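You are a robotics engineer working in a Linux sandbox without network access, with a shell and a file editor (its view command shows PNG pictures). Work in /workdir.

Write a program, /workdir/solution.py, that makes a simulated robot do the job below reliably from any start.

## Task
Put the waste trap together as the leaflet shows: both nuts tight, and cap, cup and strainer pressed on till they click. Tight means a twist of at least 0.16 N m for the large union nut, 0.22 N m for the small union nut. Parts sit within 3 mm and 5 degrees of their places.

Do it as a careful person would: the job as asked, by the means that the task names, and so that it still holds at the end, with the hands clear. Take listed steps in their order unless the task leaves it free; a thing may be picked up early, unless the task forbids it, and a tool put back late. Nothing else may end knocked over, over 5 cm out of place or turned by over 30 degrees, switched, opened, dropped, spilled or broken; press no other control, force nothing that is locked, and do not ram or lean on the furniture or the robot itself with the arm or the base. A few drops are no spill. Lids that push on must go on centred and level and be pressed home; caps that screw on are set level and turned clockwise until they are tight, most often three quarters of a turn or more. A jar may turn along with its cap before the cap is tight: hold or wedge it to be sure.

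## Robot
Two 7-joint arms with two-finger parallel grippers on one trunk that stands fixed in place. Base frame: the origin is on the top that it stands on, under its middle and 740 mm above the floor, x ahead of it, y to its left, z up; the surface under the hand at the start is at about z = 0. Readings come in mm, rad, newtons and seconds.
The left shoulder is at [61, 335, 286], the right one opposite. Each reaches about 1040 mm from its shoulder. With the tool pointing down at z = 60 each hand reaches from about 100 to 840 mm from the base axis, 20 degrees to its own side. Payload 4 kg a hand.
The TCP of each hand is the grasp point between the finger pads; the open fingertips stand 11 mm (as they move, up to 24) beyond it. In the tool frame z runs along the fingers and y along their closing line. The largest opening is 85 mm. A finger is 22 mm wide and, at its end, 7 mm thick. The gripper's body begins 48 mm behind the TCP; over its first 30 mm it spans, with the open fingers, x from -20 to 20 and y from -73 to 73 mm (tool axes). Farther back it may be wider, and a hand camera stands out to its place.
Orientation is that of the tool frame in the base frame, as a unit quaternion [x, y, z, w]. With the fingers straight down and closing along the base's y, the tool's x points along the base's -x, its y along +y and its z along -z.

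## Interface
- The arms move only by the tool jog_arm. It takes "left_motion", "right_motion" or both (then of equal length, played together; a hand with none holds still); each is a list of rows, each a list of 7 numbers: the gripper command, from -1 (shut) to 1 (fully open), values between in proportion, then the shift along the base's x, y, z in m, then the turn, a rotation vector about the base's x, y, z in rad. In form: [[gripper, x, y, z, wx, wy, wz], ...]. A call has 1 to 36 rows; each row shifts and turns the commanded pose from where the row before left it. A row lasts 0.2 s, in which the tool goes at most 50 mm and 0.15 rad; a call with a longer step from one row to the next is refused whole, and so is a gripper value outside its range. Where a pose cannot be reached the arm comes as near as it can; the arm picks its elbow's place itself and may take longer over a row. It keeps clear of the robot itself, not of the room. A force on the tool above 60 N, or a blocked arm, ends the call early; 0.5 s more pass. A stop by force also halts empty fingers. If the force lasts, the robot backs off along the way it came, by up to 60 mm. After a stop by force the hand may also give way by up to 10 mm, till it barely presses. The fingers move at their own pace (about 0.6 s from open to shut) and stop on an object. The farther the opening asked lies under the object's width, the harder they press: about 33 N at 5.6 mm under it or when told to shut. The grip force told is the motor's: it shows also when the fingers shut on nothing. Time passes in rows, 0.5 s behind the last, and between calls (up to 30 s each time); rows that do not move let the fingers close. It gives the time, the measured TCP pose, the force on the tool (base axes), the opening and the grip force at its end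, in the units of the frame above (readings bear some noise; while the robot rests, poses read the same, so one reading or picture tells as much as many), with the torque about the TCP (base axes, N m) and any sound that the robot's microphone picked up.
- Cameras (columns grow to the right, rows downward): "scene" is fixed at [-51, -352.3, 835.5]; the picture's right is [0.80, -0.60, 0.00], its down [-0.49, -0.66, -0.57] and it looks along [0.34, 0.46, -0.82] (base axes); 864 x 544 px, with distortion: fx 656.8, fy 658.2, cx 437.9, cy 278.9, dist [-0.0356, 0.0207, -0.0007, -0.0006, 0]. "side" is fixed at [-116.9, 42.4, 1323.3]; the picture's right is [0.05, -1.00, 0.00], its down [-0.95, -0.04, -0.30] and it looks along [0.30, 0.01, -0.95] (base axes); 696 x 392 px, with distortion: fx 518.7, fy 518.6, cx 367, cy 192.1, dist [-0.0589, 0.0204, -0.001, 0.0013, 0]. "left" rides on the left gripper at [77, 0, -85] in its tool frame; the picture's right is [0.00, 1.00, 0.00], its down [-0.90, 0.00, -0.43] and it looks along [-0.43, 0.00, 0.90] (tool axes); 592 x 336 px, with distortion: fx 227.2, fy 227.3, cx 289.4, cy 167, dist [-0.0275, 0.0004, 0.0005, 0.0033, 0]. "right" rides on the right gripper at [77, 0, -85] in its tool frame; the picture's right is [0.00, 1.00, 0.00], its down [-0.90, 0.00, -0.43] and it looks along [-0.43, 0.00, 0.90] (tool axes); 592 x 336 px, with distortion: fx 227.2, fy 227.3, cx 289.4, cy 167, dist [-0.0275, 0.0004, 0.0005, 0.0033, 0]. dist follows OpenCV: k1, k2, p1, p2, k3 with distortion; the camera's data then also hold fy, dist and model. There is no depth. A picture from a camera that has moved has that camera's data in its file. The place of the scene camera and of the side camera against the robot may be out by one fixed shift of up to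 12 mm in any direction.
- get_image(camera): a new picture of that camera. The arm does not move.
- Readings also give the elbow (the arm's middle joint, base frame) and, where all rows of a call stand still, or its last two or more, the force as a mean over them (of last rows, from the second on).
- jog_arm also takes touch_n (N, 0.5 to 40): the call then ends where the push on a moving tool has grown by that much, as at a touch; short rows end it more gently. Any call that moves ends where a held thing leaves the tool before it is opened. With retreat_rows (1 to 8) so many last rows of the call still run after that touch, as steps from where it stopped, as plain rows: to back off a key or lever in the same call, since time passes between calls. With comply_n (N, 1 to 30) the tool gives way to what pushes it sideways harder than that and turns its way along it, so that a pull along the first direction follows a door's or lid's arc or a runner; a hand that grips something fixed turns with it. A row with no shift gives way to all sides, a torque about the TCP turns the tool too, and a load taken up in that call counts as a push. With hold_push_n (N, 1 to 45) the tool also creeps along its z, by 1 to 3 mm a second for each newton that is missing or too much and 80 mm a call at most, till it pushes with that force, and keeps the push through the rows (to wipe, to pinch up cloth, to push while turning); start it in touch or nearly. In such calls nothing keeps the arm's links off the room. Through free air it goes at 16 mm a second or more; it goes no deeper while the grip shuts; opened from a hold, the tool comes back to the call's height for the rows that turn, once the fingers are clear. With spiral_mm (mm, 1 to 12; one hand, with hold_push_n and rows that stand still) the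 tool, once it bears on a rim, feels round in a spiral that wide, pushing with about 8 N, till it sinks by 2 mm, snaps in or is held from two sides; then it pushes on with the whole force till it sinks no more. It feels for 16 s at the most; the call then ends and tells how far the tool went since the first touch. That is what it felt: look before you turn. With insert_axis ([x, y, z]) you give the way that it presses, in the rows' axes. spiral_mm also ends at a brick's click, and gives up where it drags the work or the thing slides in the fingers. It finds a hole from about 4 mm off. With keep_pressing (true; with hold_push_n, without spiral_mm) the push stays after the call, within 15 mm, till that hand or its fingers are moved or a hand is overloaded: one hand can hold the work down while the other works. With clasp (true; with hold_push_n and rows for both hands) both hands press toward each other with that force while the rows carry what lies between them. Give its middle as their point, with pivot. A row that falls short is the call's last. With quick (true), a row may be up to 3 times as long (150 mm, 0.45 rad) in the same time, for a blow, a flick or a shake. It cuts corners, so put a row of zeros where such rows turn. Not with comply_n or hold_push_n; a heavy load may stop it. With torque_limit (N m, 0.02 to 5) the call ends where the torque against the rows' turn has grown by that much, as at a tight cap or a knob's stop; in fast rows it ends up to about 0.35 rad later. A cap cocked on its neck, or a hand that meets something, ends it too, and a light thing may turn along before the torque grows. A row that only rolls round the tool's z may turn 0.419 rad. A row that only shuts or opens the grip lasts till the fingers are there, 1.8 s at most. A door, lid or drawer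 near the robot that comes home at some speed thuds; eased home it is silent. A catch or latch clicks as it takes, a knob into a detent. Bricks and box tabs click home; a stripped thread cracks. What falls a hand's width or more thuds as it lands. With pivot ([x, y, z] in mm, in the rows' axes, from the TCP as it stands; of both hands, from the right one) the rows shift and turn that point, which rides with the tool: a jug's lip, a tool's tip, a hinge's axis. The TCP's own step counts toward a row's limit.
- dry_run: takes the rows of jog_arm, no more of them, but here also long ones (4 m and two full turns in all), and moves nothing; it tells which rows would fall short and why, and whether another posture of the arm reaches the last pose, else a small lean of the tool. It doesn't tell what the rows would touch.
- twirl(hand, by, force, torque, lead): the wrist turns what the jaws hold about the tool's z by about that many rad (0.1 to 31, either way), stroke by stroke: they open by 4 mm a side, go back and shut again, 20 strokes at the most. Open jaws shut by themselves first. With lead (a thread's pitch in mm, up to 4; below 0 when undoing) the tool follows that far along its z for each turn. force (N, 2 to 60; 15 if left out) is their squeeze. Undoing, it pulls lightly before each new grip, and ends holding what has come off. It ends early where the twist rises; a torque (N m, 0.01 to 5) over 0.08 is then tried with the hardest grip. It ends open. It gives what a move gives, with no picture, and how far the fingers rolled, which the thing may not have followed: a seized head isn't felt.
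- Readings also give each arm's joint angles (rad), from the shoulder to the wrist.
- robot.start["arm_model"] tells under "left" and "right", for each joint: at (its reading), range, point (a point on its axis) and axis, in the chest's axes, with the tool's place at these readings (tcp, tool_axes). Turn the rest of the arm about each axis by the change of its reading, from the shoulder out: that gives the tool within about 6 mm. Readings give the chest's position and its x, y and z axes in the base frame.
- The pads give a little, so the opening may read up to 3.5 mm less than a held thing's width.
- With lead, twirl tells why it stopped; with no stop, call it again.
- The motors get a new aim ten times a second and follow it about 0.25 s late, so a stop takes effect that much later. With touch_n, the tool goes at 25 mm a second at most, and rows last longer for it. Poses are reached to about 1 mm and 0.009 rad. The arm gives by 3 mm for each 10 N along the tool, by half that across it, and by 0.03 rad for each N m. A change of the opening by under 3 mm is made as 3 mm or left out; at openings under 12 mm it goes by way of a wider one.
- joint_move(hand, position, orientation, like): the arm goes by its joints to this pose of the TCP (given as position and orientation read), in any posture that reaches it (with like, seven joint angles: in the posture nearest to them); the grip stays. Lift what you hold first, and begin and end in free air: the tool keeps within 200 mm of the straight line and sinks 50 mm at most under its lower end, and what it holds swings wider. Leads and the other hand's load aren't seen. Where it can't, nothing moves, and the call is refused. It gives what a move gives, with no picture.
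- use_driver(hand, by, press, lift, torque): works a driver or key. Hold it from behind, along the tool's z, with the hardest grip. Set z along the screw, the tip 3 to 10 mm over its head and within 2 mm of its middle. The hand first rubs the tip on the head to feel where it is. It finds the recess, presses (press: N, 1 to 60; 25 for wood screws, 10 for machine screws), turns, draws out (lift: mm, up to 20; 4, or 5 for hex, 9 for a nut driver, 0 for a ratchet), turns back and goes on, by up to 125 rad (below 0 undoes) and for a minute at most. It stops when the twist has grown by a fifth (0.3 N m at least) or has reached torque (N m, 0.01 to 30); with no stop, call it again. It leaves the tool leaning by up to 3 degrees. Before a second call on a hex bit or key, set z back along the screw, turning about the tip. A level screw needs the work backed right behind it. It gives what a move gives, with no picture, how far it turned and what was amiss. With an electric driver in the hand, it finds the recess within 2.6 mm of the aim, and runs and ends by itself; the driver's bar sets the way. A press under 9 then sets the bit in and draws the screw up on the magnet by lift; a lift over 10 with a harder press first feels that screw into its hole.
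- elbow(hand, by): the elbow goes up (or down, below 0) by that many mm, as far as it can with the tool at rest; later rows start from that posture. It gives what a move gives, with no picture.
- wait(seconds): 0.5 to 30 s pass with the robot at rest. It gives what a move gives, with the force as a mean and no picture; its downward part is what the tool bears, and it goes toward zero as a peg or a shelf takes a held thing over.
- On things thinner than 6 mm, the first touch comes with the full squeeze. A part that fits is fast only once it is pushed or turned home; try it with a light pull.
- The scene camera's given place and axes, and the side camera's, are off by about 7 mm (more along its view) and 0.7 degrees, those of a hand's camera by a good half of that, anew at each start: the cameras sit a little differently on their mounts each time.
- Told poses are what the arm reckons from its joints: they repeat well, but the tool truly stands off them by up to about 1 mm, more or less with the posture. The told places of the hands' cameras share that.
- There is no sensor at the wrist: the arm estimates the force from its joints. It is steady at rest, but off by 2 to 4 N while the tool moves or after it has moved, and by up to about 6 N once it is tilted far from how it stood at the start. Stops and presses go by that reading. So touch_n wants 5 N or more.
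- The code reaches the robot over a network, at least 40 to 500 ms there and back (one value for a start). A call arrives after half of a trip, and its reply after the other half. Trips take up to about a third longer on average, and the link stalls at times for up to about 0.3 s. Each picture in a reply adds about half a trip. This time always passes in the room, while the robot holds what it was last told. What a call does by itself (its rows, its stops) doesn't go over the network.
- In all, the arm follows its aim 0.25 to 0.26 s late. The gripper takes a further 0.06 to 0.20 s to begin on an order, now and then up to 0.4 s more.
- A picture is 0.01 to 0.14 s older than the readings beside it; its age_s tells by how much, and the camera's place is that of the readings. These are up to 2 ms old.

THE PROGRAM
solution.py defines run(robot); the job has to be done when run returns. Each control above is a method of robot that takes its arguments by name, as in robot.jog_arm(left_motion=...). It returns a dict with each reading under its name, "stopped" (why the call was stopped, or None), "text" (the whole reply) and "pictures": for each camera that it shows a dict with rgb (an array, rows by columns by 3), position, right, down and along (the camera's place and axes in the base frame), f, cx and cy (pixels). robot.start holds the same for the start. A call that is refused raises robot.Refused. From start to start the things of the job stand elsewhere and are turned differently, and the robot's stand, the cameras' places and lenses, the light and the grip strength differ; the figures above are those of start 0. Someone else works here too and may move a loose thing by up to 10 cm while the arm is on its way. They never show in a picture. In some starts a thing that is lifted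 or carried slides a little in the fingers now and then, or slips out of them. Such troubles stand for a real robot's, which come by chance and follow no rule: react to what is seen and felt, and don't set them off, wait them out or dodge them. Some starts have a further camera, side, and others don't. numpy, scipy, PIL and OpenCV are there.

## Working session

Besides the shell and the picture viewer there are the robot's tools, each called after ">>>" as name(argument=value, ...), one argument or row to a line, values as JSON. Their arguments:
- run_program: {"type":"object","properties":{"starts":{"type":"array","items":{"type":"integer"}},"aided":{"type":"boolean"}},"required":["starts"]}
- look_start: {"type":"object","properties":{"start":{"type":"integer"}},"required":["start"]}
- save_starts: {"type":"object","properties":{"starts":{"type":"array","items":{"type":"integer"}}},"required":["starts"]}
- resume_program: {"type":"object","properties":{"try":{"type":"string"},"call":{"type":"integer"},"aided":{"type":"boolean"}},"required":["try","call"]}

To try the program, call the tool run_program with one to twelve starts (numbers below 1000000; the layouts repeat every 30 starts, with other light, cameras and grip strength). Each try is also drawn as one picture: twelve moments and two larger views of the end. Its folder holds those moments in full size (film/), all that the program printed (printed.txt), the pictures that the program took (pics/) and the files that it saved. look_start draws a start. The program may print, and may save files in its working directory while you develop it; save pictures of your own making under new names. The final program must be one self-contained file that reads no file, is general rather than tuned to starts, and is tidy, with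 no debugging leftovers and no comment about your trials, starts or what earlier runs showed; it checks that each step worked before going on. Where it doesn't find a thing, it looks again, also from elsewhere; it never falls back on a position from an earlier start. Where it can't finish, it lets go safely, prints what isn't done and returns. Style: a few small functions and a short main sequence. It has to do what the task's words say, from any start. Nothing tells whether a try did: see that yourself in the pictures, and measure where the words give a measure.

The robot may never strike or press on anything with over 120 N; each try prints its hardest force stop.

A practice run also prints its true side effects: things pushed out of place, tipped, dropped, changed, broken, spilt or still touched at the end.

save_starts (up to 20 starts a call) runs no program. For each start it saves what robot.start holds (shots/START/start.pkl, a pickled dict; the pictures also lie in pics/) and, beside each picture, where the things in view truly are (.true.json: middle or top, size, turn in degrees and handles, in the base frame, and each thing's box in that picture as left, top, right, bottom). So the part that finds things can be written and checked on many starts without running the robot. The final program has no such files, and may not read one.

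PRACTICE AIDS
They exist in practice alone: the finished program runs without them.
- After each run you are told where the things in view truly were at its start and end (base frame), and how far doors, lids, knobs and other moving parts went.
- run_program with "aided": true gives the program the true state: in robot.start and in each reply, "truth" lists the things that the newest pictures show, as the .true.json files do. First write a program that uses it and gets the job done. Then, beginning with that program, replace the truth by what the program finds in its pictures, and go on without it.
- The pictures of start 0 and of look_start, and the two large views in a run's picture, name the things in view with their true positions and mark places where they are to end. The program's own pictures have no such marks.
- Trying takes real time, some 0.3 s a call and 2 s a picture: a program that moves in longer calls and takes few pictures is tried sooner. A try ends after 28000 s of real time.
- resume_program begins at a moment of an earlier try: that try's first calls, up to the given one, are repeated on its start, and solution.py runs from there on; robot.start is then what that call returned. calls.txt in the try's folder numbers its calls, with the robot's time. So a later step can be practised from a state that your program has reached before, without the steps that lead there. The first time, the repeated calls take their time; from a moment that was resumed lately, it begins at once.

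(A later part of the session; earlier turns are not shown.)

```bash
cd /workdir; cat src/a_geometry.py src/d_arm.py
```

```text
"""Assembles the waste trap with two arms, guided by the hand cameras.

Lengths are in mm, angles in rad and forces in N, in the robot's base frame.
"""
from collections import namedtuple
from functools import cached_property, lru_cache

import cv2
import numpy as np
from scipy import ndimage
from scipy.spatial.transform import Rotation, Slerp

X, Y, Z = np.eye(3)
DOWN = np.diag([-1.0, 1.0, -1.0])
RANDOM = np.random.default_rng(0)


# ---------------------------------------------------------------- geometry

def turn(vector):
    return Rotation.from_rotvec(vector).as_matrix()


def norm(vectors):
    return np.sqrt(np.einsum('...i,...i', vectors, vectors))


def unit(vectors):
    return vectors / np.maximum(norm(vectors), 1e-9)[..., None]


def wrap(angle):
    return (angle + np.pi) % (2 * np.pi) - np.pi


def angle_between(a, b):
    return np.arctan2(norm(np.cross(a, b)), (a * b).sum(-1))


def swing(a, b):
    """The rotation vector that takes direction a to direction b the shortest way."""
    return unit(np.cross(a, b) + 1e-7 * X) * angle_between(a, b)[..., None]


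def lattice(*axes):
    return np.stack(np.meshgrid(*axes, indexing='ij'), -1).reshape(-1, len(axes))


def lookup(image, column, row, border=cv2.BORDER_REPLICATE):
    """The image's values at any array of fractional pixel positions."""
    count, width = column.size, 1024
    maps = np.zeros((2, (count // width + 1) * width), np.float32)
    maps[0, :count], maps[1, :count] = column.ravel(), row.ravel()
    values = cv2.remap(image, *maps.reshape(2, -1, width), cv2.INTER_LINEAR, borderMode=border)
    return values.reshape(-1, *image.shape[2:])[:count].reshape(column.shape + image.shape[2:])


class Round:
    """A solid of revolution about z, from its closed (radius, height) profile."""
    CELL, MARGIN = 0.25, 10

    def __init__(self, profile):
        self.profile = np.array(profile, float)
        self.profile[:, 1] -= self.profile[:, 1].max() / 2
        self.radius, self.half = self.profile.max(0)
        self.reach = np.hypot(self.radius, self.half)
        self.limit = np.array([self.radius, self.half]) + self.MARGIN
        heights = np.arange(-self.limit[1], self.limit[1] + 0.1, self.CELL)
        cells = lattice(heights, np.arange(0, self.limit[0] + 0.1, self.CELL))[:, ::-1]
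        gap, inside = np.full(len(cells), 1e3), np.zeros(len(cells), bool)
        for a, b in zip(self.profile, np.roll(self.profile, -1, 0)):
            share = np.clip((cells - a) @ (b - a) / ((b - a) @ (b - a)), 0, 1)
            if a[0] or b[0]:
                gap = np.minimum(gap, norm(cells - a - share[:, None] * (b - a)))
            if a[1] != b[1]:
                crossing = a[0] + (cells[:, 1] - a[1]) * (b[0] - a[0]) / (b[1] - a[1])
                inside ^= ((a[1] > cells[:, 1]) != (b[1] > cells[:, 1])) & (crossing > cells[:, 0])
        self.table = np.where(inside, -gap, gap).reshape(len(heights), -1).astype(np.float32)

    def distance(self, points):
        r, z = np.hypot(points[..., 0], points[..., 1]), points[..., 2]
        beyond = np.hypot(np.maximum(r - self.limit[0], 0), np.maximum(abs(z) - self.limit[1], 0))
        return lookup(self.table, r / self.CELL, (z + self.limit[1]) / self.CELL) + beyond

    def outline(self, eye):
        """Points and tangents of the rims and of the silhouette seen from the eye."""
        points, tangents = [], []
        range_, bearing = np.hypot(*eye[:2]), np.arctan2(eye[1], eye[0])
        for (r, z), (r2, z2) in zip(self.profile, np.roll(self.profile, -1, 0)):
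            if r > 0:
                angles = np.linspace(0, 2 * np.pi, int(2 * r) + 6, endpoint=False)
                radial = np.c_[np.cos(angles), np.sin(angles), 0 * angles]
                points.append(r * radial + z * Z)
                tangents.append(radial[:, [1, 0, 2]] * [-1, 1, 0])
            cosine = (r + (r2 - r) * (eye[2] - z) / (z2 - z)) / range_ if abs(z2 - z) > 2.5 else 2
            for angle in (bearing + np.arccos(cosine) * np.array([-1, 1]) if abs(cosine) < 1 else ()):
                radial = np.array([np.cos(angle), np.sin(angle), 0])
                line, steps = line_points(r * radial + z * Z, r2 * radial + z2 * Z, 2.5)
                points.append(line)
                tangents.append(steps)
        return np.vstack(points), np.vstack(tangents)


def line_points(a, b, spacing):
    count = max(1, int(norm(b - a) / spacing))
    return a + (np.arange(count)[:, None] + 0.5) / count * (b - a), np.tile(unit(b - a), (count, 1))


class Box:
    def __init__(self, *size):
        self.half = np.array(size) / 2
        self.reach = norm(self.half)
        self.corners = lattice([-1, 1], [-1, 1], [-1, 1]) * self.half

    def distance(self, points):
        excess = abs(points) - self.half
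        return norm(np.maximum(excess, 0)) + np.minimum(np.maximum(np.maximum(excess[..., 0], excess[..., 1]), excess[..., 2]), 0)

    def outline(self, eye):
        lines = [line_points(self.corners[i], self.corners[i | bit], 6)
                 for i in range(8) for bit in (1, 2, 4) if not i & bit]
        return [np.vstack(column) for column in zip(*lines)]

    def surface(self):
        spacing = np.clip(self.half.min(), 6, 16)
        points = lattice(*[np.linspace(-half, half, int(2 * half / spacing) + 2) for half in self.half])
        return points[self.distance(points) > -0.01]


class Body:
    """Solids, each with its offset and rotation, placed together in the room."""

    def __init__(self, solids, centre=(0, 0, 0), rotation=np.eye(3), seen=None):
        self.solids, self.centre, self.rotation = solids, np.array(centre, float), rotation
        self.seen = seen or len(solids)

    @property
    def axis(self):
        return self.rotation[:, 2]

    def at(self, centre, rotation):
        return Body(self.solids, centre, rotation, self.seen)

    def moved(self, shift, rotation_vector=(0, 0, 0)):
        return self.at(self.centre + shift, turn(rotation_vector) @ self.rotation)

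    def point(self, local):
        return self.centre + np.asarray(local, float) @ self.rotation.T

    def placed(self):
        return [(shape, self.point(offset), self.rotation @ axes) for shape, offset, axes in self.solids]

    def distance(self, points):
        return np.min([shape.distance((points - centre) @ axes) for shape, centre, axes in self.placed()], 0)

    def outline(self, eye):
        """The outline of the solids whose edges are worth matching in a picture."""
        pieces = [(*shape.outline((eye - centre) @ axes), centre, axes)
                  for shape, centre, axes in self.placed()[:self.seen]]
        return (np.vstack([points @ axes.T + centre for points, _, centre, axes in pieces]),
                np.vstack([tangents @ axes.T for _, tangents, _, axes in pieces]))


def solid(shape, offset=(0, 0, 0), rotation_vector=(0, 0, 0)):
    return shape, np.array(offset, float), turn(rotation_vector)


def rod(radius, length):
    return Round([(0, 0), (radius, 0), (radius, length), (0, length)])


def tube(inner, outer, length):
    return Round([(inner, 0), (outer, 0), (outer, length), (inner, length)])


def hidden(eye, points, bodies):
    """Which points the bodies hide from the eye."""
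    rays, lengths = unit(eye - points), norm(eye - points)
    result = np.zeros(len(points), bool)
    for shape, centre, axes in (each for body in bodies for each in body.placed()):
        middle = ((centre - points) * rays).sum(1)
        chord = shape.reach ** 2 - norm(centre - points) ** 2 + middle ** 2
        half = np.sqrt(np.maximum(chord, 0))
        near, far = np.maximum(middle - half, 0), np.minimum(middle + half, lengths)
        i = np.flatnonzero((far > near) & ~result)
        if len(i):
            steps = near[i, None] + (far - near)[i, None] * np.linspace(0, 1, 48) ** 1.5
            samples = ((points[i] - centre) @ axes)[:, None] + steps[..., None] * (rays[i] @ axes)[:, None]
            result[i] = shape.distance(samples).min(1) < -0.2
    return result


def gaps(points, bodies):
    """For each solid of the bodies, how near the points come to it; only roughly where that is far."""
    def gap(shape, centre, axes):
        rough = shape.distance((points[::23] - centre) @ axes).min()
        return rough if rough > 60 else shape.distance((points - centre) @ axes).min()

    return np.array([gap(*each) for body in bodies for each in body.placed()])


def template_of(body, outer, low, high, margin, count):
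    """Points inside the body and in a shell round its outer form, with weights that compare the two."""
    points = RANDOM.uniform(low, high, (40000, 3))
    gap = outer.distance(points)
    inside, shell = points[body.distance(points) < -0.3][:count], points[(gap > margin) & (gap < 2 * margin)][:count]
    return np.vstack([inside, shell]), np.r_[np.full(len(inside), 1 / len(inside)), np.full(len(shell), -1 / len(shell))]


# ---------------------------------------------------------------- moving

class Mishap(Exception):
    """A step went wrong in a way that a fresh look and another try may mend."""


def turns_between(first, second):
    return Rotation.from_matrix(second @ np.swapaxes(first, -1, -2)).as_rotvec()


def upright_tool(headings):
    return turn(np.multiply.outer(headings, Z)) @ DOWN


class Arm:
    """One arm. A posture is its bearing, lean, elbow bend and three wrist angles, with the elbow straight up."""
    UPPER, FORE, HAND = 420.8, 314.4, 309.4
    LOW, HIGH = np.array([[-2.4, -1.0, 0.25, -2.3, 0.3, -2.6], [2.4, 1.9, 2.5, 2.3, 1.95, 2.6]])
    FLIP = np.diag([-1.0, -1.0, 1.0])

    def __init__(self, robot, side, sign):
        self.robot, self.side, self.sign = robot, side, sign
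        self.shoulder = np.array([60, 335 * sign, 286])
        self.mount = np.zeros(6)  # how the camera sits off its told place and axes
        self.held = None  # the held body, in the tool frame
        self.sounds = []
        self.note(robot.start)
        self.asked = self.loose_opening = self.opening

    def note(self, reply):
        self.position, self.force, self.joints = (
            np.array(reply[f'{self.side}_{key}'], float) for key in ('position', 'ft_force', 'joint angles'))
        self.rotation = Rotation.from_quat(reply[f'{self.side}_orientation']).as_matrix()
        self.opening, self.squeeze = reply[f'{self.side}_opening'], reply[f'{self.side}_gripper_force']
        if reply.get('heard'):
            self.sounds.append(str(reply['heard']))
        return reply

    def load(self):
        """The held body in the room."""
        return self.held.at(self.position + self.rotation @ self.held.centre, self.rotation @ self.held.rotation)

    def points(self, opening):
        """Points all over the hand and what it holds, in the tool frame."""
        if self.held:
            return np.vstack([hand_points(round(self.opening)), self.held.outline(CAMERA)[0]])
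        return hand_points(round(opening))

    def parking(self):
        return np.array([310, 540 * self.sign, 340.0]), upright_tool(self.sign * 2.2)

    def postures(self, positions, rotations):
        wrists = positions - self.HAND * rotations[..., 2] - self.shoulder
        cosines = (norm(wrists) ** 2 - self.UPPER ** 2 - self.FORE ** 2) / (2 * self.UPPER * self.FORE)
        bends = np.clip(np.arccos(np.clip(cosines, -1, 1)), self.LOW[2] - 0.02, self.HIGH[2] + 0.02)
        bearings = np.arctan2(wrists[:, 1], wrists[:, 0])
        leans = angle_between(wrists, Z) - np.arctan2(self.FORE * np.sin(bends), self.UPPER + self.FORE * np.cos(bends))
        forearms = Rotation.from_euler('ZY', np.c_[bearings, leans + bends])
        return np.c_[bearings, leans, bends, (forearms.inv() * Rotation.from_matrix(rotations @ self.FLIP)).as_euler('ZYZ')]

    def poses(self, postures):
        uppers = Rotation.from_euler('ZY', postures[:, :2])
        forearms = uppers * Rotation.from_rotvec(postures[:, 2:3] * Y)
        rotations = (forearms * Rotation.from_euler('ZYZ', postures[:, 3:])).as_matrix() @ self.FLIP
        return self.shoulder + uppers.apply(self.UPPER * Z) + forearms.apply(self.FORE * Z) + self.HAND * rotations[..., 2], rotations

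    def strain(self, positions, rotations):
        """A cost for each pose that grows near the joints' limits and is infinite beyond them."""
        postures = self.postures(positions, rotations)
        room = np.minimum(postures - self.LOW, self.HIGH - postures)
        return np.where(room.min(1) > 0, 0.6 * np.exp(-abs(room) / 0.25).sum(1), np.inf)

    def effort(self, positions, rotations):
        """About how many seconds it takes to get to each pose."""
        changes = self.postures(positions, rotations) - self.postures(self.position[None], self.rotation[None])
        return abs(changes[:, 5]) / 0.7 + norm(positions - self.position) / 200

    def jog(self, shifts, turns, **options):
        """Plays the rows and tells whether a touch ended them."""
        rows = np.c_[np.full(len(shifts), np.clip(self.asked / 42.5 - 1, -1, 1)), np.divide(shifts, 1000), turns].tolist()
        for first in range(0, len(rows), 36):
            stopped = self.note(self.robot.jog_arm(**{f'{self.side}_motion': rows[first:first + 36]}, **options))['stopped']
            if stopped and 'left the tool' in stopped:
                self.held = None
                raise Mishap('the part slipped out of the fingers')
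            if stopped and not options:
                raise Mishap(f'the {self.side} arm was stopped: {stopped}')
            if stopped:
                return True
        return False

    def shift(self, shift, turning=(0, 0, 0), step=20, **options):
        count = int(max(norm(shift) / step, norm(turning) / 0.12)) + 1
        return self.jog([np.divide(shift, count)] * count, [np.divide(turning, count)] * count, **options)

    def settle(self, position, rotation, tolerance=1):
        """Goes straight to a pose nearby and makes good what it falls short by."""
        for _ in range(4):
            shift, turning = position - self.position, turns_between(self.rotation, rotation)
            if norm(shift * [1, 1, 0.4]) > tolerance or norm(turning) > 0.012:
                self.shift(shift * (1 if norm(shift) > 2 else 0.7), turning)
        if norm(position - self.position) > 3:
            raise Mishap(f'the {self.side} arm fell short of its goal')

    def grip(self, opening):
        self.asked = opening
        self.shift(0 * Z)

    def route(self, position, rotation, height):
        """Poses that go straight up to a height, across by the joints, and straight down."""
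        def riser(foot, turned):
            return self.postures(np.linspace(foot, [*foot[:2], height], 12), np.tile(turned, (12, 1, 1)))

        up, down = riser(self.position, self.rotation), riser(position, rotation)[::-1]
        up[:, 5] = self.sign * self.joints[6] + wrap(up[:, 5] - self.sign * self.joints[6])
        return self.poses(np.vstack([up, np.linspace(up[-1], down[0], 30), down]))

    def travel(self, position, rotation, bodies, opening=None):
        """Goes to a pose over the bodies, as low as clears them well."""
        self.asked = self.asked if opening is None else opening
        points = self.points(max(self.opening, self.asked))
        for height in max(self.position[2], position[2]) + np.arange(0, 330, 30):
            positions, rotations = self.route(position, rotation, height)
            if all(gaps(p + points @ r.T, bodies).min() > 18 for p, r in zip(positions[12:-12], rotations[12:-12])):
                return self.follow(np.vstack([self.position, positions]), np.vstack([[self.rotation], rotations]))
        raise Mishap(f'the {self.side} arm finds no clear way')

    def follow(self, positions, rotations):
        """Follows closely spaced poses, easing in and out."""
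        efforts = np.maximum(norm(np.diff(positions, axis=0)) / 40, norm(turns_between(rotations[:-1], rotations[1:])) / 0.14)
        times = np.r_[0, np.cumsum(efforts + 1e-6)]
        paces = np.r_[0, 0.4, np.ones(int(times[-1])), 0.6, 0.2]
        moments = np.minimum(np.cumsum(paces) / paces.sum(), 1) * times[-1]
        places = np.transpose([np.interp(moments, times, column) for column in positions.T])
        turned = Slerp(times, Rotation.from_matrix(rotations))(moments).as_matrix()
        self.jog(np.diff(places, axis=0), turns_between(turned[:-1], turned[1:]))

    def unfold(self, position, rotation):
        """Goes by the joints into the posture with the elbow straight up."""
        angles = self.postures(position[None], rotation[None])[0] * [-self.sign, 1, 1, self.sign, 1, self.sign]
        self.note(self.robot.joint_move(hand=self.side, position=position.tolist(), like=np.insert(angles, 2, 0).tolist(),
                                        orientation=Rotation.from_matrix(rotation).as_quat().tolist()))

    def look(self):
        picture = self.robot.get_image(camera=self.side)['pictures'][self.side]
        return View(picture, self.mount, Body(gripper(self.opening), self.position, self.rotation))
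```

```bash
cd /workdir; cat src/c_vision.py
```

```text
# ---------------------------------------------------------------- seeing

STANDING = np.eye(6)[[0, 1, 5]]  # the shifts and the turn that are open to a thing that stands level


def ramp(values, low, high):
    return np.clip((values - low) / (high - low), 0, 1)


class View:
    """An undistorted picture of a hand camera, with the hand as it stood."""

    def __init__(self, picture, mount, hand):
        self.mount, self.hand = mount, hand
        self.lens = np.array([[picture['f'], 0, picture['cx']], [0, picture.get('fy', picture['f']), picture['cy']], [0, 0, 1]])
        self.told_eye = np.array(picture['position'], float)
        self.told_axes = Rotation.from_matrix(np.array([picture[k] for k in ('right', 'down', 'along')]).T).as_matrix()
        self.size = picture['rgb'].shape[1::-1]
        maps = cv2.initUndistortRectifyMap(self.lens, np.array(picture.get('dist', [0.0] * 5)), None, self.lens, self.size, cv2.CV_32F)
        self.rgb = cv2.remap(picture['rgb'], *maps, cv2.INTER_CUBIC, borderMode=cv2.BORDER_REPLICATE)
        self.smooth = cv2.GaussianBlur(self.rgb.astype(np.float32), (0, 0), 0.7)

    @property
    def eye(self):
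        return self.told_eye + self.told_axes @ self.mount[:3]

    @property
    def axes(self):
        return self.told_axes @ turn(self.mount[3:])

    def project(self, points):
        rays = (points - self.eye) @ (self.axes @ self.lens.T)
        return rays[..., :2] / np.maximum(rays[..., 2:], 1e-3)

    def shows(self, points, bodies):
        pixels = self.project(points)
        result = ((pixels > 4) & (pixels < np.subtract(self.size, 5))).all(1)
        result[result] = ~hidden(self.eye, points[result], [self.hand, *bodies])
        return result

    def colour(self, name):
        """How surely each pixel is of that colour, from 0 to 1."""
        logs = np.log(self.smooth + 8)
        red, blue = logs[..., 0] - logs[..., 1] - 0.04, logs[..., 2] - logs[..., 1] + 0.10
        if name == 'green':
            return ramp(-red - 0.3 * blue, 0.09, 0.19) * ramp(blue, 0.2, 0.1)
        if name == 'blue':
            return ramp(blue - red, 0.45, 0.9)
        if name == 'red':
            return ramp(red + 0.5 * blue, 0.3, 0.6)
        return ramp(0.47 * red + 0.88 * blue, -0.17, -0.09) * ramp(abs(red), 0.25, 0.13)

    @cached_property
    def grain(self):
        """Thin edges as complex numbers: the size tells how clear, the phase is twice the direction."""
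        gradient = (cv2.Sobel(self.smooth, -1, 1, 0) + 1j * cv2.Sobel(self.smooth, -1, 0, 1)) / 8
        power = (abs(gradient) ** 2).sum(2)
        crest = (power / (cv2.dilate(power, np.ones((3, 3))) + 1e-3)) ** 2
        edges = (gradient ** 2).sum(2) / (power + 7 ** 2) * crest * self.clear_of([])
        return 2 * ndimage.gaussian_filter(edges, 1.2).astype(np.complex64)

    def fit(self, part, centres, axes):
        """For many poses at once, how well the part's outline runs along the picture's edges."""
        sight = unit(self.eye - centres)
        across = unit(np.cross(axes, sight) + 1e-6)
        frames = np.stack([np.cross(across, axes), across, axes], 1)
        camera = self.axes @ self.lens.T
        looks = part.looks[np.rint(angle_between(axes, sight) / np.pi * (len(part.looks) - 1)).astype(int)]
        rays = looks @ (frames @ camera).astype(np.float32) + (((centres - self.eye) @ camera).astype(np.float32))[:, None]
        pixels, onward = np.split((rays[..., 0] + 1j * rays[..., 1]) / np.maximum(rays[..., 2], 1), 2, axis=1)
        along = (onward - pixels) ** 2
        index = np.ravel_multi_index(((pixels.imag + 0.5).astype(int), (pixels.real + 0.5).astype(int)), self.grain.shape, mode='clip')
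        return -((self.grain.ravel()[index] * along.conj()).real / (abs(along) + 1e-6)).mean(1)

    def clear_of(self, bodies):
        """1 where the picture shows neither the hand nor these bodies, else 0."""
        mask = np.ones(self.size[::-1], np.float32)
        for body in (self.hand, *bodies):
            for shape, centre, axes in body.placed():
                points = shape.outline((self.eye - centre) @ axes)[0] @ axes.T + centre
                pixels = self.project(points[(points - self.eye) @ self.axes[:, 2] > 10])
                if len(pixels):
                    cv2.fillConvexPoly(mask, cv2.convexHull(pixels.astype(np.int32)), 0)
        return cv2.erode(mask, np.ones((7, 7)))


class Volume:
    """For each cell of a box, the share of the views that show a colour where the cell lies."""

    def __init__(self, views, colour, low, high, cell, known=()):
        self.low, self.cell = np.array(low, float), cell
        columns, rows, levels = np.ceil((high - self.low) / cell).astype(int)
        votes = np.zeros((levels, rows, columns, 2), np.float32)
        for view in views:
            usable = view.clear_of(known)
            layers = np.dstack([view.colour(colour) * usable, usable]).astype(np.float32)
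            for level in range(levels):
                plane = view.lens @ view.axes.T @ np.c_[cell * X, cell * Y, self.low + level * cell * Z - view.eye]
                ahead = plane[2, 0] * np.arange(columns) + plane[2, 1] * np.arange(rows)[:, None] + plane[2, 2] > 20
                votes[level] += ahead[..., None] * cv2.warpPerspective(
                    layers, plane, (columns, rows), flags=cv2.INTER_LINEAR | cv2.WARP_INVERSE_MAP)
        self.share = np.ascontiguousarray(((votes[..., 0] + 0.25) / (votes[..., 1] + 0.5)).T)

    def match(self, template, centres, rotations):
        """For each pose, how much more the colour shows inside the template than round it."""
        points, weights = template
        cells = ((centres - self.low)[:, None] + points @ rotations.transpose(0, 2, 1)) / self.cell + 0.5
        index = np.ravel_multi_index(np.moveaxis(cells.astype(int), 2, 0), self.share.shape, mode='clip')
        return self.share.ravel()[index] ** 2 @ weights


def evolve(score, spread, rounds=8, count=500):
    """Random search round zero that narrows down on the offsets that score best."""
    mean, shape = np.zeros(len(spread)), np.diag(spread)
    for stage in np.linspace(1, 0, rounds):
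        trials = mean + RANDOM.standard_normal((count, len(spread))) @ shape.T
        trials[0] = mean
        elite = trials[np.argsort(-score(trials, stage))[:count // 10]]
        shape = np.linalg.cholesky(0.8 * np.cov(elite.T) + 0.15 * shape @ shape.T)
        mean = elite.mean(0)
    return mean


class Edges:
    """The picture edges across a body's outline, and how twists of the body or of the camera shift that outline."""
    STEP = 0.5

    def __init__(self, views, body, others, twists, with_mount, reach):
        self.offsets = np.arange(-reach, reach + 0.1, self.STEP)
        slopes, gradients = zip(*[self.measure(view, body, others, twists, with_mount) for view in views])
        self.slopes, gradient = np.vstack(slopes), np.vstack(gradients)
        before, here, after = np.roll(gradient, 1, 1), gradient, np.roll(gradient, -1, 1)
        self.strength = (here >= after) & (here > before) & (abs(self.offsets) < reach)
        self.strength = self.strength * here ** 2 / (here ** 2 + 9 ** 2)
        self.places = self.offsets + np.clip((before - after) / np.minimum(before - 2 * here + after, -1e-3), -1, 1) * self.STEP / 2

    def measure(self, view, body, others, twists, with_mount):
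        points, tangents = body.outline(view.eye)
        shown = view.shows(points, [body, *others])
        points, tangents = points[shown], tangents[shown]
        pixels = view.project(points)
        normals = unit(view.project(points + 0.1 * tangents) - pixels)[:, ::-1] * [1, -1]
        flows = [twist[:3] + np.cross(twist[3:], points - body.centre) for twist in twists]
        if with_mount:
            flows += [-axis + 0 * points for axis in view.told_axes.T]
            flows += [-np.cross(axis, points - view.eye) for axis in view.axes.T]
        slopes = [((view.project(points + 1e-4 * flow) - pixels) * normals).sum(1) * 1e4 for flow in flows]
        across = pixels[:, None] + np.r_[self.offsets[0] - self.STEP, self.offsets, self.offsets[-1] + self.STEP][:, None] * normals[:, None]
        colours = lookup(view.smooth, across[..., 0], across[..., 1])
        return np.array(slopes).T, norm(colours[:, 2:] - colours[:, :-2])

    def scores(self, trials, stage):
        blur = (0.7 + 1.3 * stage) / self.STEP
        keep = slice(None, None, len(self.slopes) // 1200 + 1)
        table = ndimage.gaussian_filter1d(self.strength[keep], blur, axis=1, mode='constant')
        columns = (trials @ self.slopes[keep].T - self.offsets[0]) / self.STEP
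        return lookup(table, columns, np.broadcast_to(np.arange(len(table)), columns.shape), cv2.BORDER_CONSTANT).mean(1) * blur * 2.5

    def nearest(self, step, width=0.8):
        """For each outline point, the edge that the step puts it near and how well that edge suits."""
        suit = self.strength * np.exp(-0.5 * ((self.places - (self.slopes @ step)[:, None]) / width) ** 2)
        best = np.arange(len(suit)), suit.argmax(1)
        return self.places[best], suit[best]


def refine(views, body, twists, spread, others=(), mount=None, search=True):
    """Fits the body's outline to the views' edges. Returns the body and the share of its outline that lies on edges."""
    spread, total = np.array(spread, float), np.zeros(len(spread))
    for reach in ([14, 5, 3] if search else [3, 3]):
        edges = Edges(views, body, others, twists, mount is not None, reach)
        if len(edges.slopes) < 15:
            return body, 0
        step = np.zeros(len(spread))
        if reach > 3:
            step = evolve(lambda trials, stage: edges.scores(trials, stage) - 0.002 * norm((total + trials) / spread) ** 2,
                          spread * (1 if reach > 5 else 0.3))
        for _ in range(6):
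            places, weights = edges.nearest(step)
            weighted = edges.slopes.T * weights
            step = np.linalg.solve(weighted @ edges.slopes + np.diag(spread ** -2), weighted @ places - total / spread ** 2)
        total += step
        twist = step[:len(twists)] @ twists
        body = body.moved(twist[:3], twist[3:])
        if mount is not None:
            mount += step[len(twists):]
    return body, edges.nearest(step, 0.6)[1].mean()


def find_standing(views, model, colour, levels):
    """Finds the board, the leaflet or the trap, which stand level, by where its colour shows at some heights."""
    volume = Volume(views, colour, (40, -520, levels[0]), (700, 580, levels[-1] + 4), 4)
    model = model.at(0 * Z, np.eye(3))
    layers = [template_of(model, model, (-160, -310, level), (190, 310, level), 7, 100) for level in levels]
    template = np.vstack([points for points, _ in layers]), np.hstack([weights for _, weights in layers]) / len(levels)

    def score(poses):
        return volume.match(template, poses * [1, 1, 0], turn(poses[:, 2:] * Z))

    poses = lattice(np.arange(130, 620, 14.), np.arange(-260, 330, 14.), np.arange(-np.pi, np.pi, 0.14))
    poses = poses[np.argsort(-np.concatenate([score(some) for some in np.array_split(poses, 30)]))[:8]]
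    poses = np.array([pose + evolve(lambda trials, _: score(pose + trials), [15, 15, 0.1], 6, 300) for pose in poses])
    x, y, yaw = poses[score(poses).argmax()]
    return model.at((x, y, 0), turn(yaw * Z))


def peaks_of(volume, plan, spacing, least, count):
    peaks = np.argwhere((plan == ndimage.maximum_filter(plan, int(spacing))) & (plan > least))
    return volume.low[:2] + volume.cell * peaks[np.argsort(-plan[tuple(peaks.T)])[:count]]


def seeds_in(volume, part):
    """Places where the volume holds a lump of about the part's size, or the form of the standing part."""
    size = part.shape.radius / volume.cell
    mass = ndimage.gaussian_filter((volume.share[:, :, 4:] > 0.8).sum(2, dtype=np.float32), 0.7 * size)
    cells, form = np.argwhere(mass > 0.03), 0 * mass
    for some in np.array_split(cells, 20):
        places = np.c_[volume.low[:2] + volume.cell * some, np.full(len(some), part.shape.half)]
        form[tuple(some.T)] = np.max([volume.match(part.template, places + level * Z, np.eye(3)[None]) for level in LEVELS], 0)
    seeds = np.vstack([peaks_of(volume, form, size, 0.25, 3), peaks_of(volume, mass, 1.5 * size, 0.15, 12)])
    return [seed for i, seed in enumerate(seeds) if all(norm(seeds[:i] - seed) > 6)]


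def guesses_at(seed, part, views, volume, levels):
    """Poses of the part near a place, with its lowest point at about those levels, that suit the views, as (score, body)."""
    def poses(values):
        axes = unit(values[:, 3:])
        return values[:, :3] + part.depth(axes)[:, None] * Z, axes

    def score(values):
        centres, axes = poses(values)
        aloft = abs(values[:, 2] - np.clip(values[:, 2], min(levels) - 1, max(levels) + 1))
        edges = np.mean([view.fit(part, centres, axes) for view in views], 0)
        return edges + 0.5 * volume.match(part.template, centres, turn(swing(Z, axes))) - 0.03 * aloft

    trials = np.c_[seed + RANDOM.normal(0, 2 + 0.15 * part.shape.reach, (2400, 2)),
                   RANDOM.choice(levels, 2400), unit(RANDOM.normal(size=(2400, 3)))]
    trials[:400, 3:] = Z + RANDOM.normal(0, 0.15, (400, 3))
    trials, found = trials[np.argsort(-score(trials))], []
    for _ in range(3):
        best = trials[0] + evolve(lambda steps, _: score(trials[0] + steps), [4, 4, 3, 0.2, 0.2, 0.2], 7, 150)
        trials = trials[trials[:, 3:] @ unit(best[3:]) < 0.85]
        centres, axes = poses(best[None])
        found.append((score(best[None])[0], part.at(centres[0], axes[0])))
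    return found


def best_views(views, place, others, count):
    """The views that show the surroundings of a place best."""
    probes = place + lattice([-20, 20], [-20, 20], [5, 25])
    worth = [view.shows(probes, others).mean() ** 3 / norm(view.eye - place) for view in views]
    return [views[i] for i in np.argsort(worth)[::-1][:count] if worth[i] > 0]


def refine_part(views, part, body, others, spread=(2, 2, 2, 0.12, 0.12)):
    twists = np.vstack([np.eye(6)[:3], np.c_[np.zeros((2, 3)), body.rotation.T[:2]]])
    body, quality = refine(views, body, twists, spread, others)
    return body, quality * min(1, 2 * coloured(views, part, body, others))


def coloured(views, part, body, others):
    """The share of a part that shows in its colour."""
    inside, shares = body.point(part.inside), [0]
    for view in views:
        pixels = view.project(inside[view.shows(inside, others)])
        shares.extend(lookup(view.colour(part.colour), *pixels.T))
    return np.mean(shares)


def agreement(views, body, others):
    """The share of a body's outline that lies on the views' edges, if it may shift a little."""
    return refine(views, body, np.eye(6)[:3], [1, 1, 0.5], others, search=False)[1]


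def candidates_for(part, views, volume, others):
    """The likeliest poses of a part on the table, as (score, part, body)."""
    guesses = []
    for seed in seeds_in(volume, part):
        near = best_views(views, np.r_[seed, 15], others, 6)
        if len(near) > 1:
            guesses += [(*guess, near) for guess in guesses_at(seed, part, near[:4], volume, [*LEVELS, 8])]
    for score, guess, near in sorted(guesses, key=lambda each: -each[0])[:3]:
        for axis in (guess.axis, -guess.axis)[:2 - part.reversible]:
            body, quality = refine_part(near, part, part.at(guess.centre, axis), others)
            yield 0.5 * score + quality, part, body


def find_parts(views, parts, low, high, known, others):
    """The poses of those parts that show in a box, where no two may be the same thing."""
    volumes = {colour: Volume(views, colour, low, high, 2.5, known if colour == 'neutral' else ())
               for colour in {part.colour for part in parts}}
    candidates = [each for part in parts for each in candidates_for(part, views, volumes[part.colour], others)]
    found = {}
    for score, part, body in sorted(candidates, key=lambda each: -each[0]):
        inside = body.point(part.inside)
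        free = all(other.distance(inside).min() > -1 and norm(other.centre - body.centre) > 12 for other in found.values())
        if score > 0.62 and free and part not in found:
            found[part] = part.settled(body)
    return found
```

```bash
cd /workdir; cat src/e_scene.py src/f_plan.py; cat lg vw.py devtools.py dev.py; ls runs | tail -8
```

```text
# ---------------------------------------------------------------- knowing where things are

HEADINGS = np.arange(0, 2 * np.pi, np.pi / 12)
SWEEP = [(307, 60, 0), (327, 338, 0.6), (350, 57, 1.6), (424, 113, 3.0), (408, 284, 3.5), (350, 303, 4.7)]
TABLE = np.array([[110, -500, -8], [610, 540, 104]])


def cheapest(costs, surcharge):
    """The index and total of the cheapest choice. The surcharge is dear to work out, so it is asked only while it can matter."""
    best, least, floor = None, np.inf, 4
    for i in np.argsort(costs):
        if costs[i] + 0.7 * floor >= least:
            break
        extra = surcharge(i)
        floor = min(floor, extra)
        if costs[i] + extra < least:
            best, least = i, costs[i] + extra
    return best, least


class Scene:
    """The arms, and where the things were last seen. The trap's body grows by each part that is done."""

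    def __init__(self, robot):
        self.arms = [Arm(robot, 'left', 1), Arm(robot, 'right', -1)]
        self.arm, self.trap, self.props, self.loose, self.done = None, None, [], {}, []

    def seat(self, part):
        return part.at(self.trap.point(part.seat))

    def top(self):
        return max([113] + [part.seat[2] + part.shape.half for part in self.done])

    def things(self, but=None):
        return [self.trap] * bool(self.trap) + self.clutter(but)

    def clutter(self, but=None):
        return self.props + [body for part, body in self.loose.items() if part is not but]

    def obstacles(self, but=None):
        return [FURNITURE, *self.things(but)]

    def use(self, arm):
        """Parks the arm that was at work, unless it is this one."""
        if self.arm not in (arm, None):
            self.arm.travel(*self.arm.parking(), self.obstacles(), 85)
        self.arm = arm

    def look_round(self, place, count, distance=80, subject=None):
        """Views of a place from well different sides."""
        arm, views = self.arm, []
        headings, asides, heights = lattice(HEADINGS[::2], [-35, 0, 60], distance + np.array([0, 40, 100, 160])).T
        rotations = upright_tool(headings)
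        positions = place - asides[:, None] * rotations[..., 0] + heights[:, None] * Z
        eyes = positions + rotations @ CAMERA
        costs = norm(eyes - place) / 60 + arm.strain(positions, rotations)
        probes = place + 20 * np.c_[np.cos(HEADINGS), np.sin(HEADINGS), 0 * HEADINGS + 0.3]

        @lru_cache(None)
        def drawback(i):
            if gaps(positions[i] + arm.points(85) @ rotations[i].T, self.obstacles()).min() < 20:
                return np.inf
            return 5 * hidden(eyes[i], probes, self.things(subject)).mean()

        for _ in range(count):
            best, _ = cheapest(costs + 0.15 * arm.effort(positions, rotations), drawback)
            if best is None:
                raise Mishap('there is no room to look')
            arm.travel(positions[best], rotations[best], self.obstacles(), None if arm.held else 85)
            views.append(arm.look())
            costs = costs + 5 * np.exp(-angle_between(eyes - place, eyes[best] - place) / 0.45)
        return views

    def sweep(self, arm, shift):
        """Views of an arm's half of the table."""
        self.use(arm)
        for x, y, heading in SWEEP:
            position = np.array([x, arm.sign * y, max(210, self.top() + 60)]) + shift * [1, arm.sign, 1]
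            arm.travel(position, upright_tool(arm.sign * heading), self.obstacles(), 85)
            yield arm.look()

    def calibrate(self, views):
        """Finds the trap and, from how it looks from all sides, how the working arm's camera sits."""
        self.trap = find_standing(views, self.trap or TRAP, 'neutral', (14, 74, 106))
        close = [view for x in (0, 100) for view in self.look_round(self.trap.point((x, 0, self.top())), 2, 45)]
        own = [view for view in views + close if view.mount is self.arm.mount]
        for _ in range(2):
            self.trap, quality = refine(own, self.trap, STANDING, [4, 4, 0.04, 3, 3, 7, 0.01, 0.01, 0.01], self.clutter(), self.arm.mount)
        if quality < 0.35:
            self.arm.mount[:] = 0
            raise Mishap('the trap does not show clearly')

    def survey(self, shift=0 * Z):
        """Looks over the whole table with both arms."""
        views, self.loose = [], {}
        for arm in sorted(self.arms, key=lambda each: each is not self.arm):
            views += self.sweep(arm, shift)
            if not arm.mount.any():
                self.calibrate(views)
        self.track_trap(views)
        board = refine(views, find_standing(views, BOARD, 'green', (7,)), STANDING, [4, 4, 0.02], [self.trap])[0]
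        leaflet = refine(views, find_standing(views, LEAFLET, 'neutral', (2,)), STANDING, [6, 8, 0.02], [self.trap])[0]
        self.props = [board if board.rotation[0, 0] > 0 else board.moved(0, np.pi * Z), leaflet]
        self.update(views, *TABLE)

    def search(self, place):
        """Looks afresh at what lies round a place."""
        views = self.look_round(np.r_[place[:2], 20], 6, 170)
        self.track_trap(views)
        self.update(views, *np.clip(np.r_[place[:2], 0] + np.outer([-170, 170], [1, 1, 1]), *TABLE))

    def update(self, views, low, high):
        found = find_parts(views, [part for part in PARTS if part not in self.done], low, high,
                           [self.trap, self.props[1]], [self.trap, *self.props])
        self.loose.update(found)

    def track_trap(self, views, others=()):
        """Follows the trap's small shifts, and looks for it again if it isn't where it was."""
        trap, quality = refine(views, self.trap, STANDING, [3, 3, 0.04], [*others, *self.clutter()])
        if quality < 0.3:
            views = self.look_round(self.trap.point((45, 0, 60)), 5, self.top() + 30)
            trap = find_standing(views, self.trap, 'neutral', (14, 74, 106))
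            trap, quality = refine(views, trap, STANDING, [4, 4, 0.04])
        if quality < 0.3:
            raise Mishap('the trap does not show clearly')
        self.trap = trap

    def confirm(self, part, views):
        """Measures a loose part again in close views, the last of which has to show it by itself."""
        body, _ = refine_part(views, part, self.loose[part], self.things(part), (3, 3, 2, 0.08, 0.08))
        if agreement(views[-1:], body, self.things(part)) < 0.25:
            del self.loose[part]
            raise Mishap('it is no longer where it was seen', body.centre)
        self.loose[part] = part.settled(body)

    def inspect(self, part):
        """Looks for the part on the trap, and notes where it is."""
        views = self.look_round(self.seat(part).centre, 3, 60, part)
        self.loose.pop(part, None)
        self.track_trap(views, [self.seat(part)])
        seat = self.seat(part)
        body, quality = refine_part(views, part, seat, self.things(), (1.5, 1.5, 3, 0.06, 0.06))
        if quality < 0.4:
            volume = Volume(views, part.colour, seat.centre - [70, 70, 50], seat.centre + [70, 70, 130], 2.5)
            levels = np.arange(seat.centre[2] - part.shape.half, self.top() + 4, 3)
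            fits = [refine_part(views, part, guess, self.things()) for _, guess in guesses_at(seat.centre[:2], part, views, volume, levels)]
            body, quality = max([(body, quality), *fits], key=lambda fit: fit[1])
        if quality < 0.3:
            raise Mishap('it does not show on the trap', seat.centre)
        self.loose[part] = part.settled(body)

    def offset(self, part):
        """How far a part is beside its seat, above it, and tilted."""
        body = self.loose[part]
        shift = body.centre - self.seat(part).centre
        return norm(shift[:2]), shift[2], angle_between(body.axis, Z)

    def finish(self, part):
        del self.loose[part]
        self.done.append(part)
        self.trap = Body([solid(part.shape, part.seat), *self.trap.solids], self.trap.centre, self.trap.rotation, self.trap.seen + 1)


# ---------------------------------------------------------------- choosing how to hold and to place

Grasp = namedtuple('Grasp', 'arm position rotation width opening')
APPROACH = 55


def crowding(points, bodies):
    """A cost that grows as the points come near the bodies' solids and is infinite where they touch."""
    nearest = gaps(points, bodies)
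    return 2 * np.exp(-nearest / 4).sum() if nearest.min() > 0.6 else np.inf


def swept(position, rotation, opening):
    """The points that the hand passes on its way down and along its fingers to a pose."""
    way = [-back * rotation[:, 2] + up * Z for back, up in ((0, 0), (12, 0), (30, 0), (APPROACH, 0), (APPROACH, 40), (0, 40))]
    return (position + np.array(way)[:, None] + hand_points(round(opening)) @ rotation.T).reshape(-1, 3)


def holding(held, centre, on_side=False):
    """Tool poses, one for each heading, that put a held body upright, or on its side, with its centre there."""
    rotations = upright_tool(HEADINGS)
    axes = rotations @ held.axis
    rotations = turn(swing(axes, unit(axes * [1, 1, 0]) if on_side else Z)) @ rotations
    return centre - rotations @ held.centre, rotations


def best_pose(arm, positions, rotations, opening, bodies, rise=APPROACH):
    """The pose that suits the arm best and that the open hand can reach and leave, as (cost, position, rotation)."""
    costs = (arm.strain(positions, rotations) + arm.strain(positions + rise * Z, rotations)
             + 0.05 * arm.effort(positions, rotations) + np.where(rotations[:, 2, 2] < -0.45, 0, np.inf))
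    best, cost = cheapest(costs, lambda i: crowding(swept(positions[i], rotations[i], opening), bodies))
    return cost, positions[best or 0], rotations[best or 0]


def hover_height(scene, part):
    """How far above its seat a part is held while it is lined up."""
    return scene.top() + 22 + part.shape.half - part.seat[2]


def plan_placing(scene, arm, part, held, opening):
    return best_pose(arm, *holding(held, scene.seat(part).centre + part.travel * Z), opening,
                     scene.obstacles(part), hover_height(scene, part))


def grasp_poses(part, body):
    """Tool poses all round a part, with their widths, openings and what speaks against them."""
    choices, spins, pitches, depths, slacks = lattice(
        range(len(part.grips)), HEADINGS, np.radians(range(-150, 151, 15)), [1, 0.55], [16, 8]).T
    heights, widths, beyond, asides = np.array(part.grips)[choices.astype(int)].T
    level = unit(np.cross(Z, body.axis) + 1e-6 * Y)
    rotations = np.c_[np.cross(level, body.axis), level, body.axis] @ upright_tool(spins) @ turn(pitches[:, None] * Y)
    positions = (body.centre + (heights - part.shape.half)[:, None] * body.axis + asides[:, None] * rotations[..., 1]
                 + (beyond * depths - fingertip(widths * part.squash))[:, None] * rotations[..., 2])
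    slants = angle_between(rotations[..., 2], -Z)
    costs = (4 * abs(pitches) + 1.5 * slants + 3 * abs(rotations[:, 2, 1]) + 3 * (1 - depths) + (16 - slacks) / 8 + 3 * choices
             + np.where(slants < 1, 0, np.inf))
    return positions, rotations, widths, widths + slacks, costs


def plan_grasp(scene, part):
    """The best way to take a part, if at all possible so that it can go straight onto the trap."""
    body, others = scene.loose[part], scene.obstacles(part)
    positions, rotations, widths, openings, costs = grasp_poses(part, body)

    @lru_cache(None)
    def placing(arm, centre, axis, opening):
        cost = plan_placing(scene, arm, part, part.at(centre, np.array(axis)), opening)[0]
        return min(cost, 15 if axis[2] < -0.45 else 30)

    def surcharge(arm, i):
        position, rotation = positions[i], rotations[i]
        hand = np.vstack([swept(position, rotation, openings[i]), position + hand_points(round(widths[i] + 4)) @ rotation.T])
        cost = crowding(hand, others) + 0.3 * crowding(hand, [body])
        centre, axis = (body.centre - position) @ rotation, body.axis @ rotation
        return cost if cost == np.inf else cost + placing(arm, tuple(centre.round()), tuple(axis.round(2)), openings[i])

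    plans = []
    for arm in scene.arms:
        reach = arm.strain(positions, rotations) + arm.strain(positions - APPROACH * rotations[..., 2], rotations)
        change = 1.5 * (arm is not scene.arm) + 0.05 * arm.effort(positions, rotations)
        plans.append((arm, *cheapest(costs + reach + change, lambda i: surcharge(arm, i))))
    arm, best, _ = min(plans, key=lambda plan: plan[2])
    if best is None:
        raise Mishap('the fingers find no room round it', body.centre)
    return Grasp(arm, positions[best], rotations[best], widths[best], openings[best])


def plan_parking(scene, part, opening):
    """Where to set the held part down: on a free, level spot, upright if the hand allows and else on its side."""
    arm, board = scene.arm, scene.props[0]
    spots = lattice(np.arange(230, 440, 25.), np.arange(-300, 330, 25.), LEVELS[:2])
    rim = (part.shape.reach + 12) * np.c_[np.cos(HEADINGS), np.sin(HEADINGS), 0 * HEADINGS]
    for on_side in (False, True):
        for spot in spots[np.argsort(norm(spots - arm.position))]:
            borne = (board.distance(spot * [1, 1, 0] + rim + 4 * Z) < 0) == (spot[2] > 0)
            if borne.all() and gaps(spot + rim + 20 * Z, scene.things(part)).min() > 15:
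                centre = spot + (part.shape.radius if on_side else part.shape.half) * Z
                cost, position, rotation = best_pose(arm, *holding(arm.held, centre, on_side), opening, scene.obstacles(part))
                if cost < 6:
                    return position, rotation
    raise Mishap('there is no free spot to set it down')
#!/bin/bash
# lg RUN FROM TO
awk -v a=$2 -v b=$3 '$1+0>=a && $1+0<=b' runs/$1/log.txt | sed "s/('trap', array(\(.*\)), \(.*\))/T\1 \2/; s/  */ /g; s/the force on the tool changed by as much as was asked/TOUCH/; s/the commanded pose is now the measured one/SYNC/" | cut -c1-${4:-190}
from dev import *
def read(run):
    f=open(f'/workdir/runs/{run}/views.pkl','rb'); V={}; F=[]; M={'left':np.zeros(6),'right':np.zeros(6)}
    while True:
        try: x=pickle.load(f)
        except Exception: break
        if x[0]=='fit': F.append(x[1:]); continue
        d=x[1]; V[d['n']]=d; M[d['side']][:]=d['mount']
    class L(dict):
        def __missing__(s,n):
            d=V[n]; v=View(d['pic'],M[d['side']],Body(gripper(d['w']),d['P'],d['R'])); v.__dict__.update(n=n,tag=d['tag'],part=d['part'],truth=d['truth'],side=d['side'],w=d['w']); return v
    return L(),V,F
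if __name__=='__main__':
    L,V,F=read(sys.argv[1]); ims=[]
    for n in map(int,sys.argv[2:]):
        v=L[n]; B=[]
        for ns,st,part,k,c,R,q in F:
            if n in ns and k==1 and part and 'survey' not in st: B=[SHORT[part].model.at(c,R)]
        ims.append(draw(v,B,box=(146,20,300,260),z=1.7)); cv2.putText(ims[-1],str(n),(5,20),0,.7,(0,255,255),2)
    sheet(ims,min(3,len(ims)))
np.set_printoptions(precision=2,suppress=True,linewidth=160,legacy='1.25')
SHORT=dict(hose=HOSE,pipe=PIPE,red=RED,blue=BLUE,lnut=LARGE_NUT,snut=SMALL_NUT,cap=CAP,cup=CUP,gasket=GASKET,strainer=STRAINER)
NAME={p:k for k,p in SHORT.items()}
FULL={**{k:p.name for k,p in SHORT.items()},'trap':'bottle trap','board':'green work board','leaflet':'waste trap leaflet'}
def load(run):
    o=pickle.load(open(f'/workdir/runs/{run}/out.pkl','rb')); mounts={'left':np.zeros(6),'right':np.zeros(6)}; T={}; views=[]
    for x in o:
        v=View(x['pic'],mounts[x['side']],Body(gripper(x['w']),x['P'],x['R'])); v.side=x['side']; v.tag=x['tag']; views.append(v); T.update(x['truth'])
    return views,{k:T[f] for k,f in FULL.items() if f in T},mounts
def draw(v,bodies,box=None,z=3,occ=(),col=(255,0,255),centre=None,size=60,show=True):
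    if centre is not None:
        u=v.project(np.array(centre,float)); box=(int(np.clip(u[0],-500,1500)-size),int(np.clip(u[1],-500,1500)-size),2*size,2*size)
    if box is None: box=(0,0,*v.size)
    im=cv2.warpAffine(v.rgb[:,:,::-1].copy(),np.array([[z,0,-box[0]*z],[0,z,-box[1]*z]],float),(int(box[2]*z),int(box[3]*z)),flags=cv2.INTER_CUBIC)
    for b in bodies:
        P,_=Body(b.solids,b.centre,b.rotation).outline(v.eye)
        if show: P=P[v.shows(P,[*bodies,*occ])]
        for p in np.clip((v.project(P)-box[:2])*z,-1e4,1e4): cv2.circle(im,(int(p[0]*8),int(p[1]*8)),7,col,-1,cv2.LINE_AA,3)
    return im
def sheet(ims,cols,name='a'):
    ims=list(ims)
    while len(ims)%cols: ims.append(ims[0]*0)
    cv2.imwrite(f'/workdir/v/{name}.png',np.vstack([np.hstack(ims[i:i+cols]) for i in range(0,len(ims),cols)]))
def true_trap(t):
    a=np.radians(t['yaw']); R=turn(a*Z)
    return TRAP.at(np.array([*t['centre'][:2],0])+R@[-45,-1,0],R)
def old_scene(run):
    views,T,m=load(run); S=pickle.load(open('/workdir/scene.pkl','rb'))[run]
    for k in m: m[k][:]=S[0][k]
    tr,bo,le=[B.at(*x) for B,x in zip((TRAP,BOARD,LEAFLET),S[1:])]
    return views,T,(tr,bo if bo.rotation[0,0]>0 else bo.moved(0,np.pi*Z),le)
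tiltof=lambda b: round(float(np.degrees(angle_between(b.axis,Z))),1)
yawof=lambda b: round(float(np.degrees(np.arctan2(b.rotation[1,0],b.rotation[0,0]))),1)
import pickle, glob, json, sys, time, os
os.environ.setdefault('OPENBLAS_NUM_THREADS','1')
SRC=''.join(open(f).read() for f in sorted(glob.glob('/workdir/src/*.py')))
open('/tmp/SRC.py','w').write(SRC)
exec(compile(SRC,'/tmp/SRC.py','exec'))
exec(open('/workdir/devtools.py').read())
024_start42
025_start30
025_start42
026_start30
027_start30
027_start38
027_start41
027_start42
```

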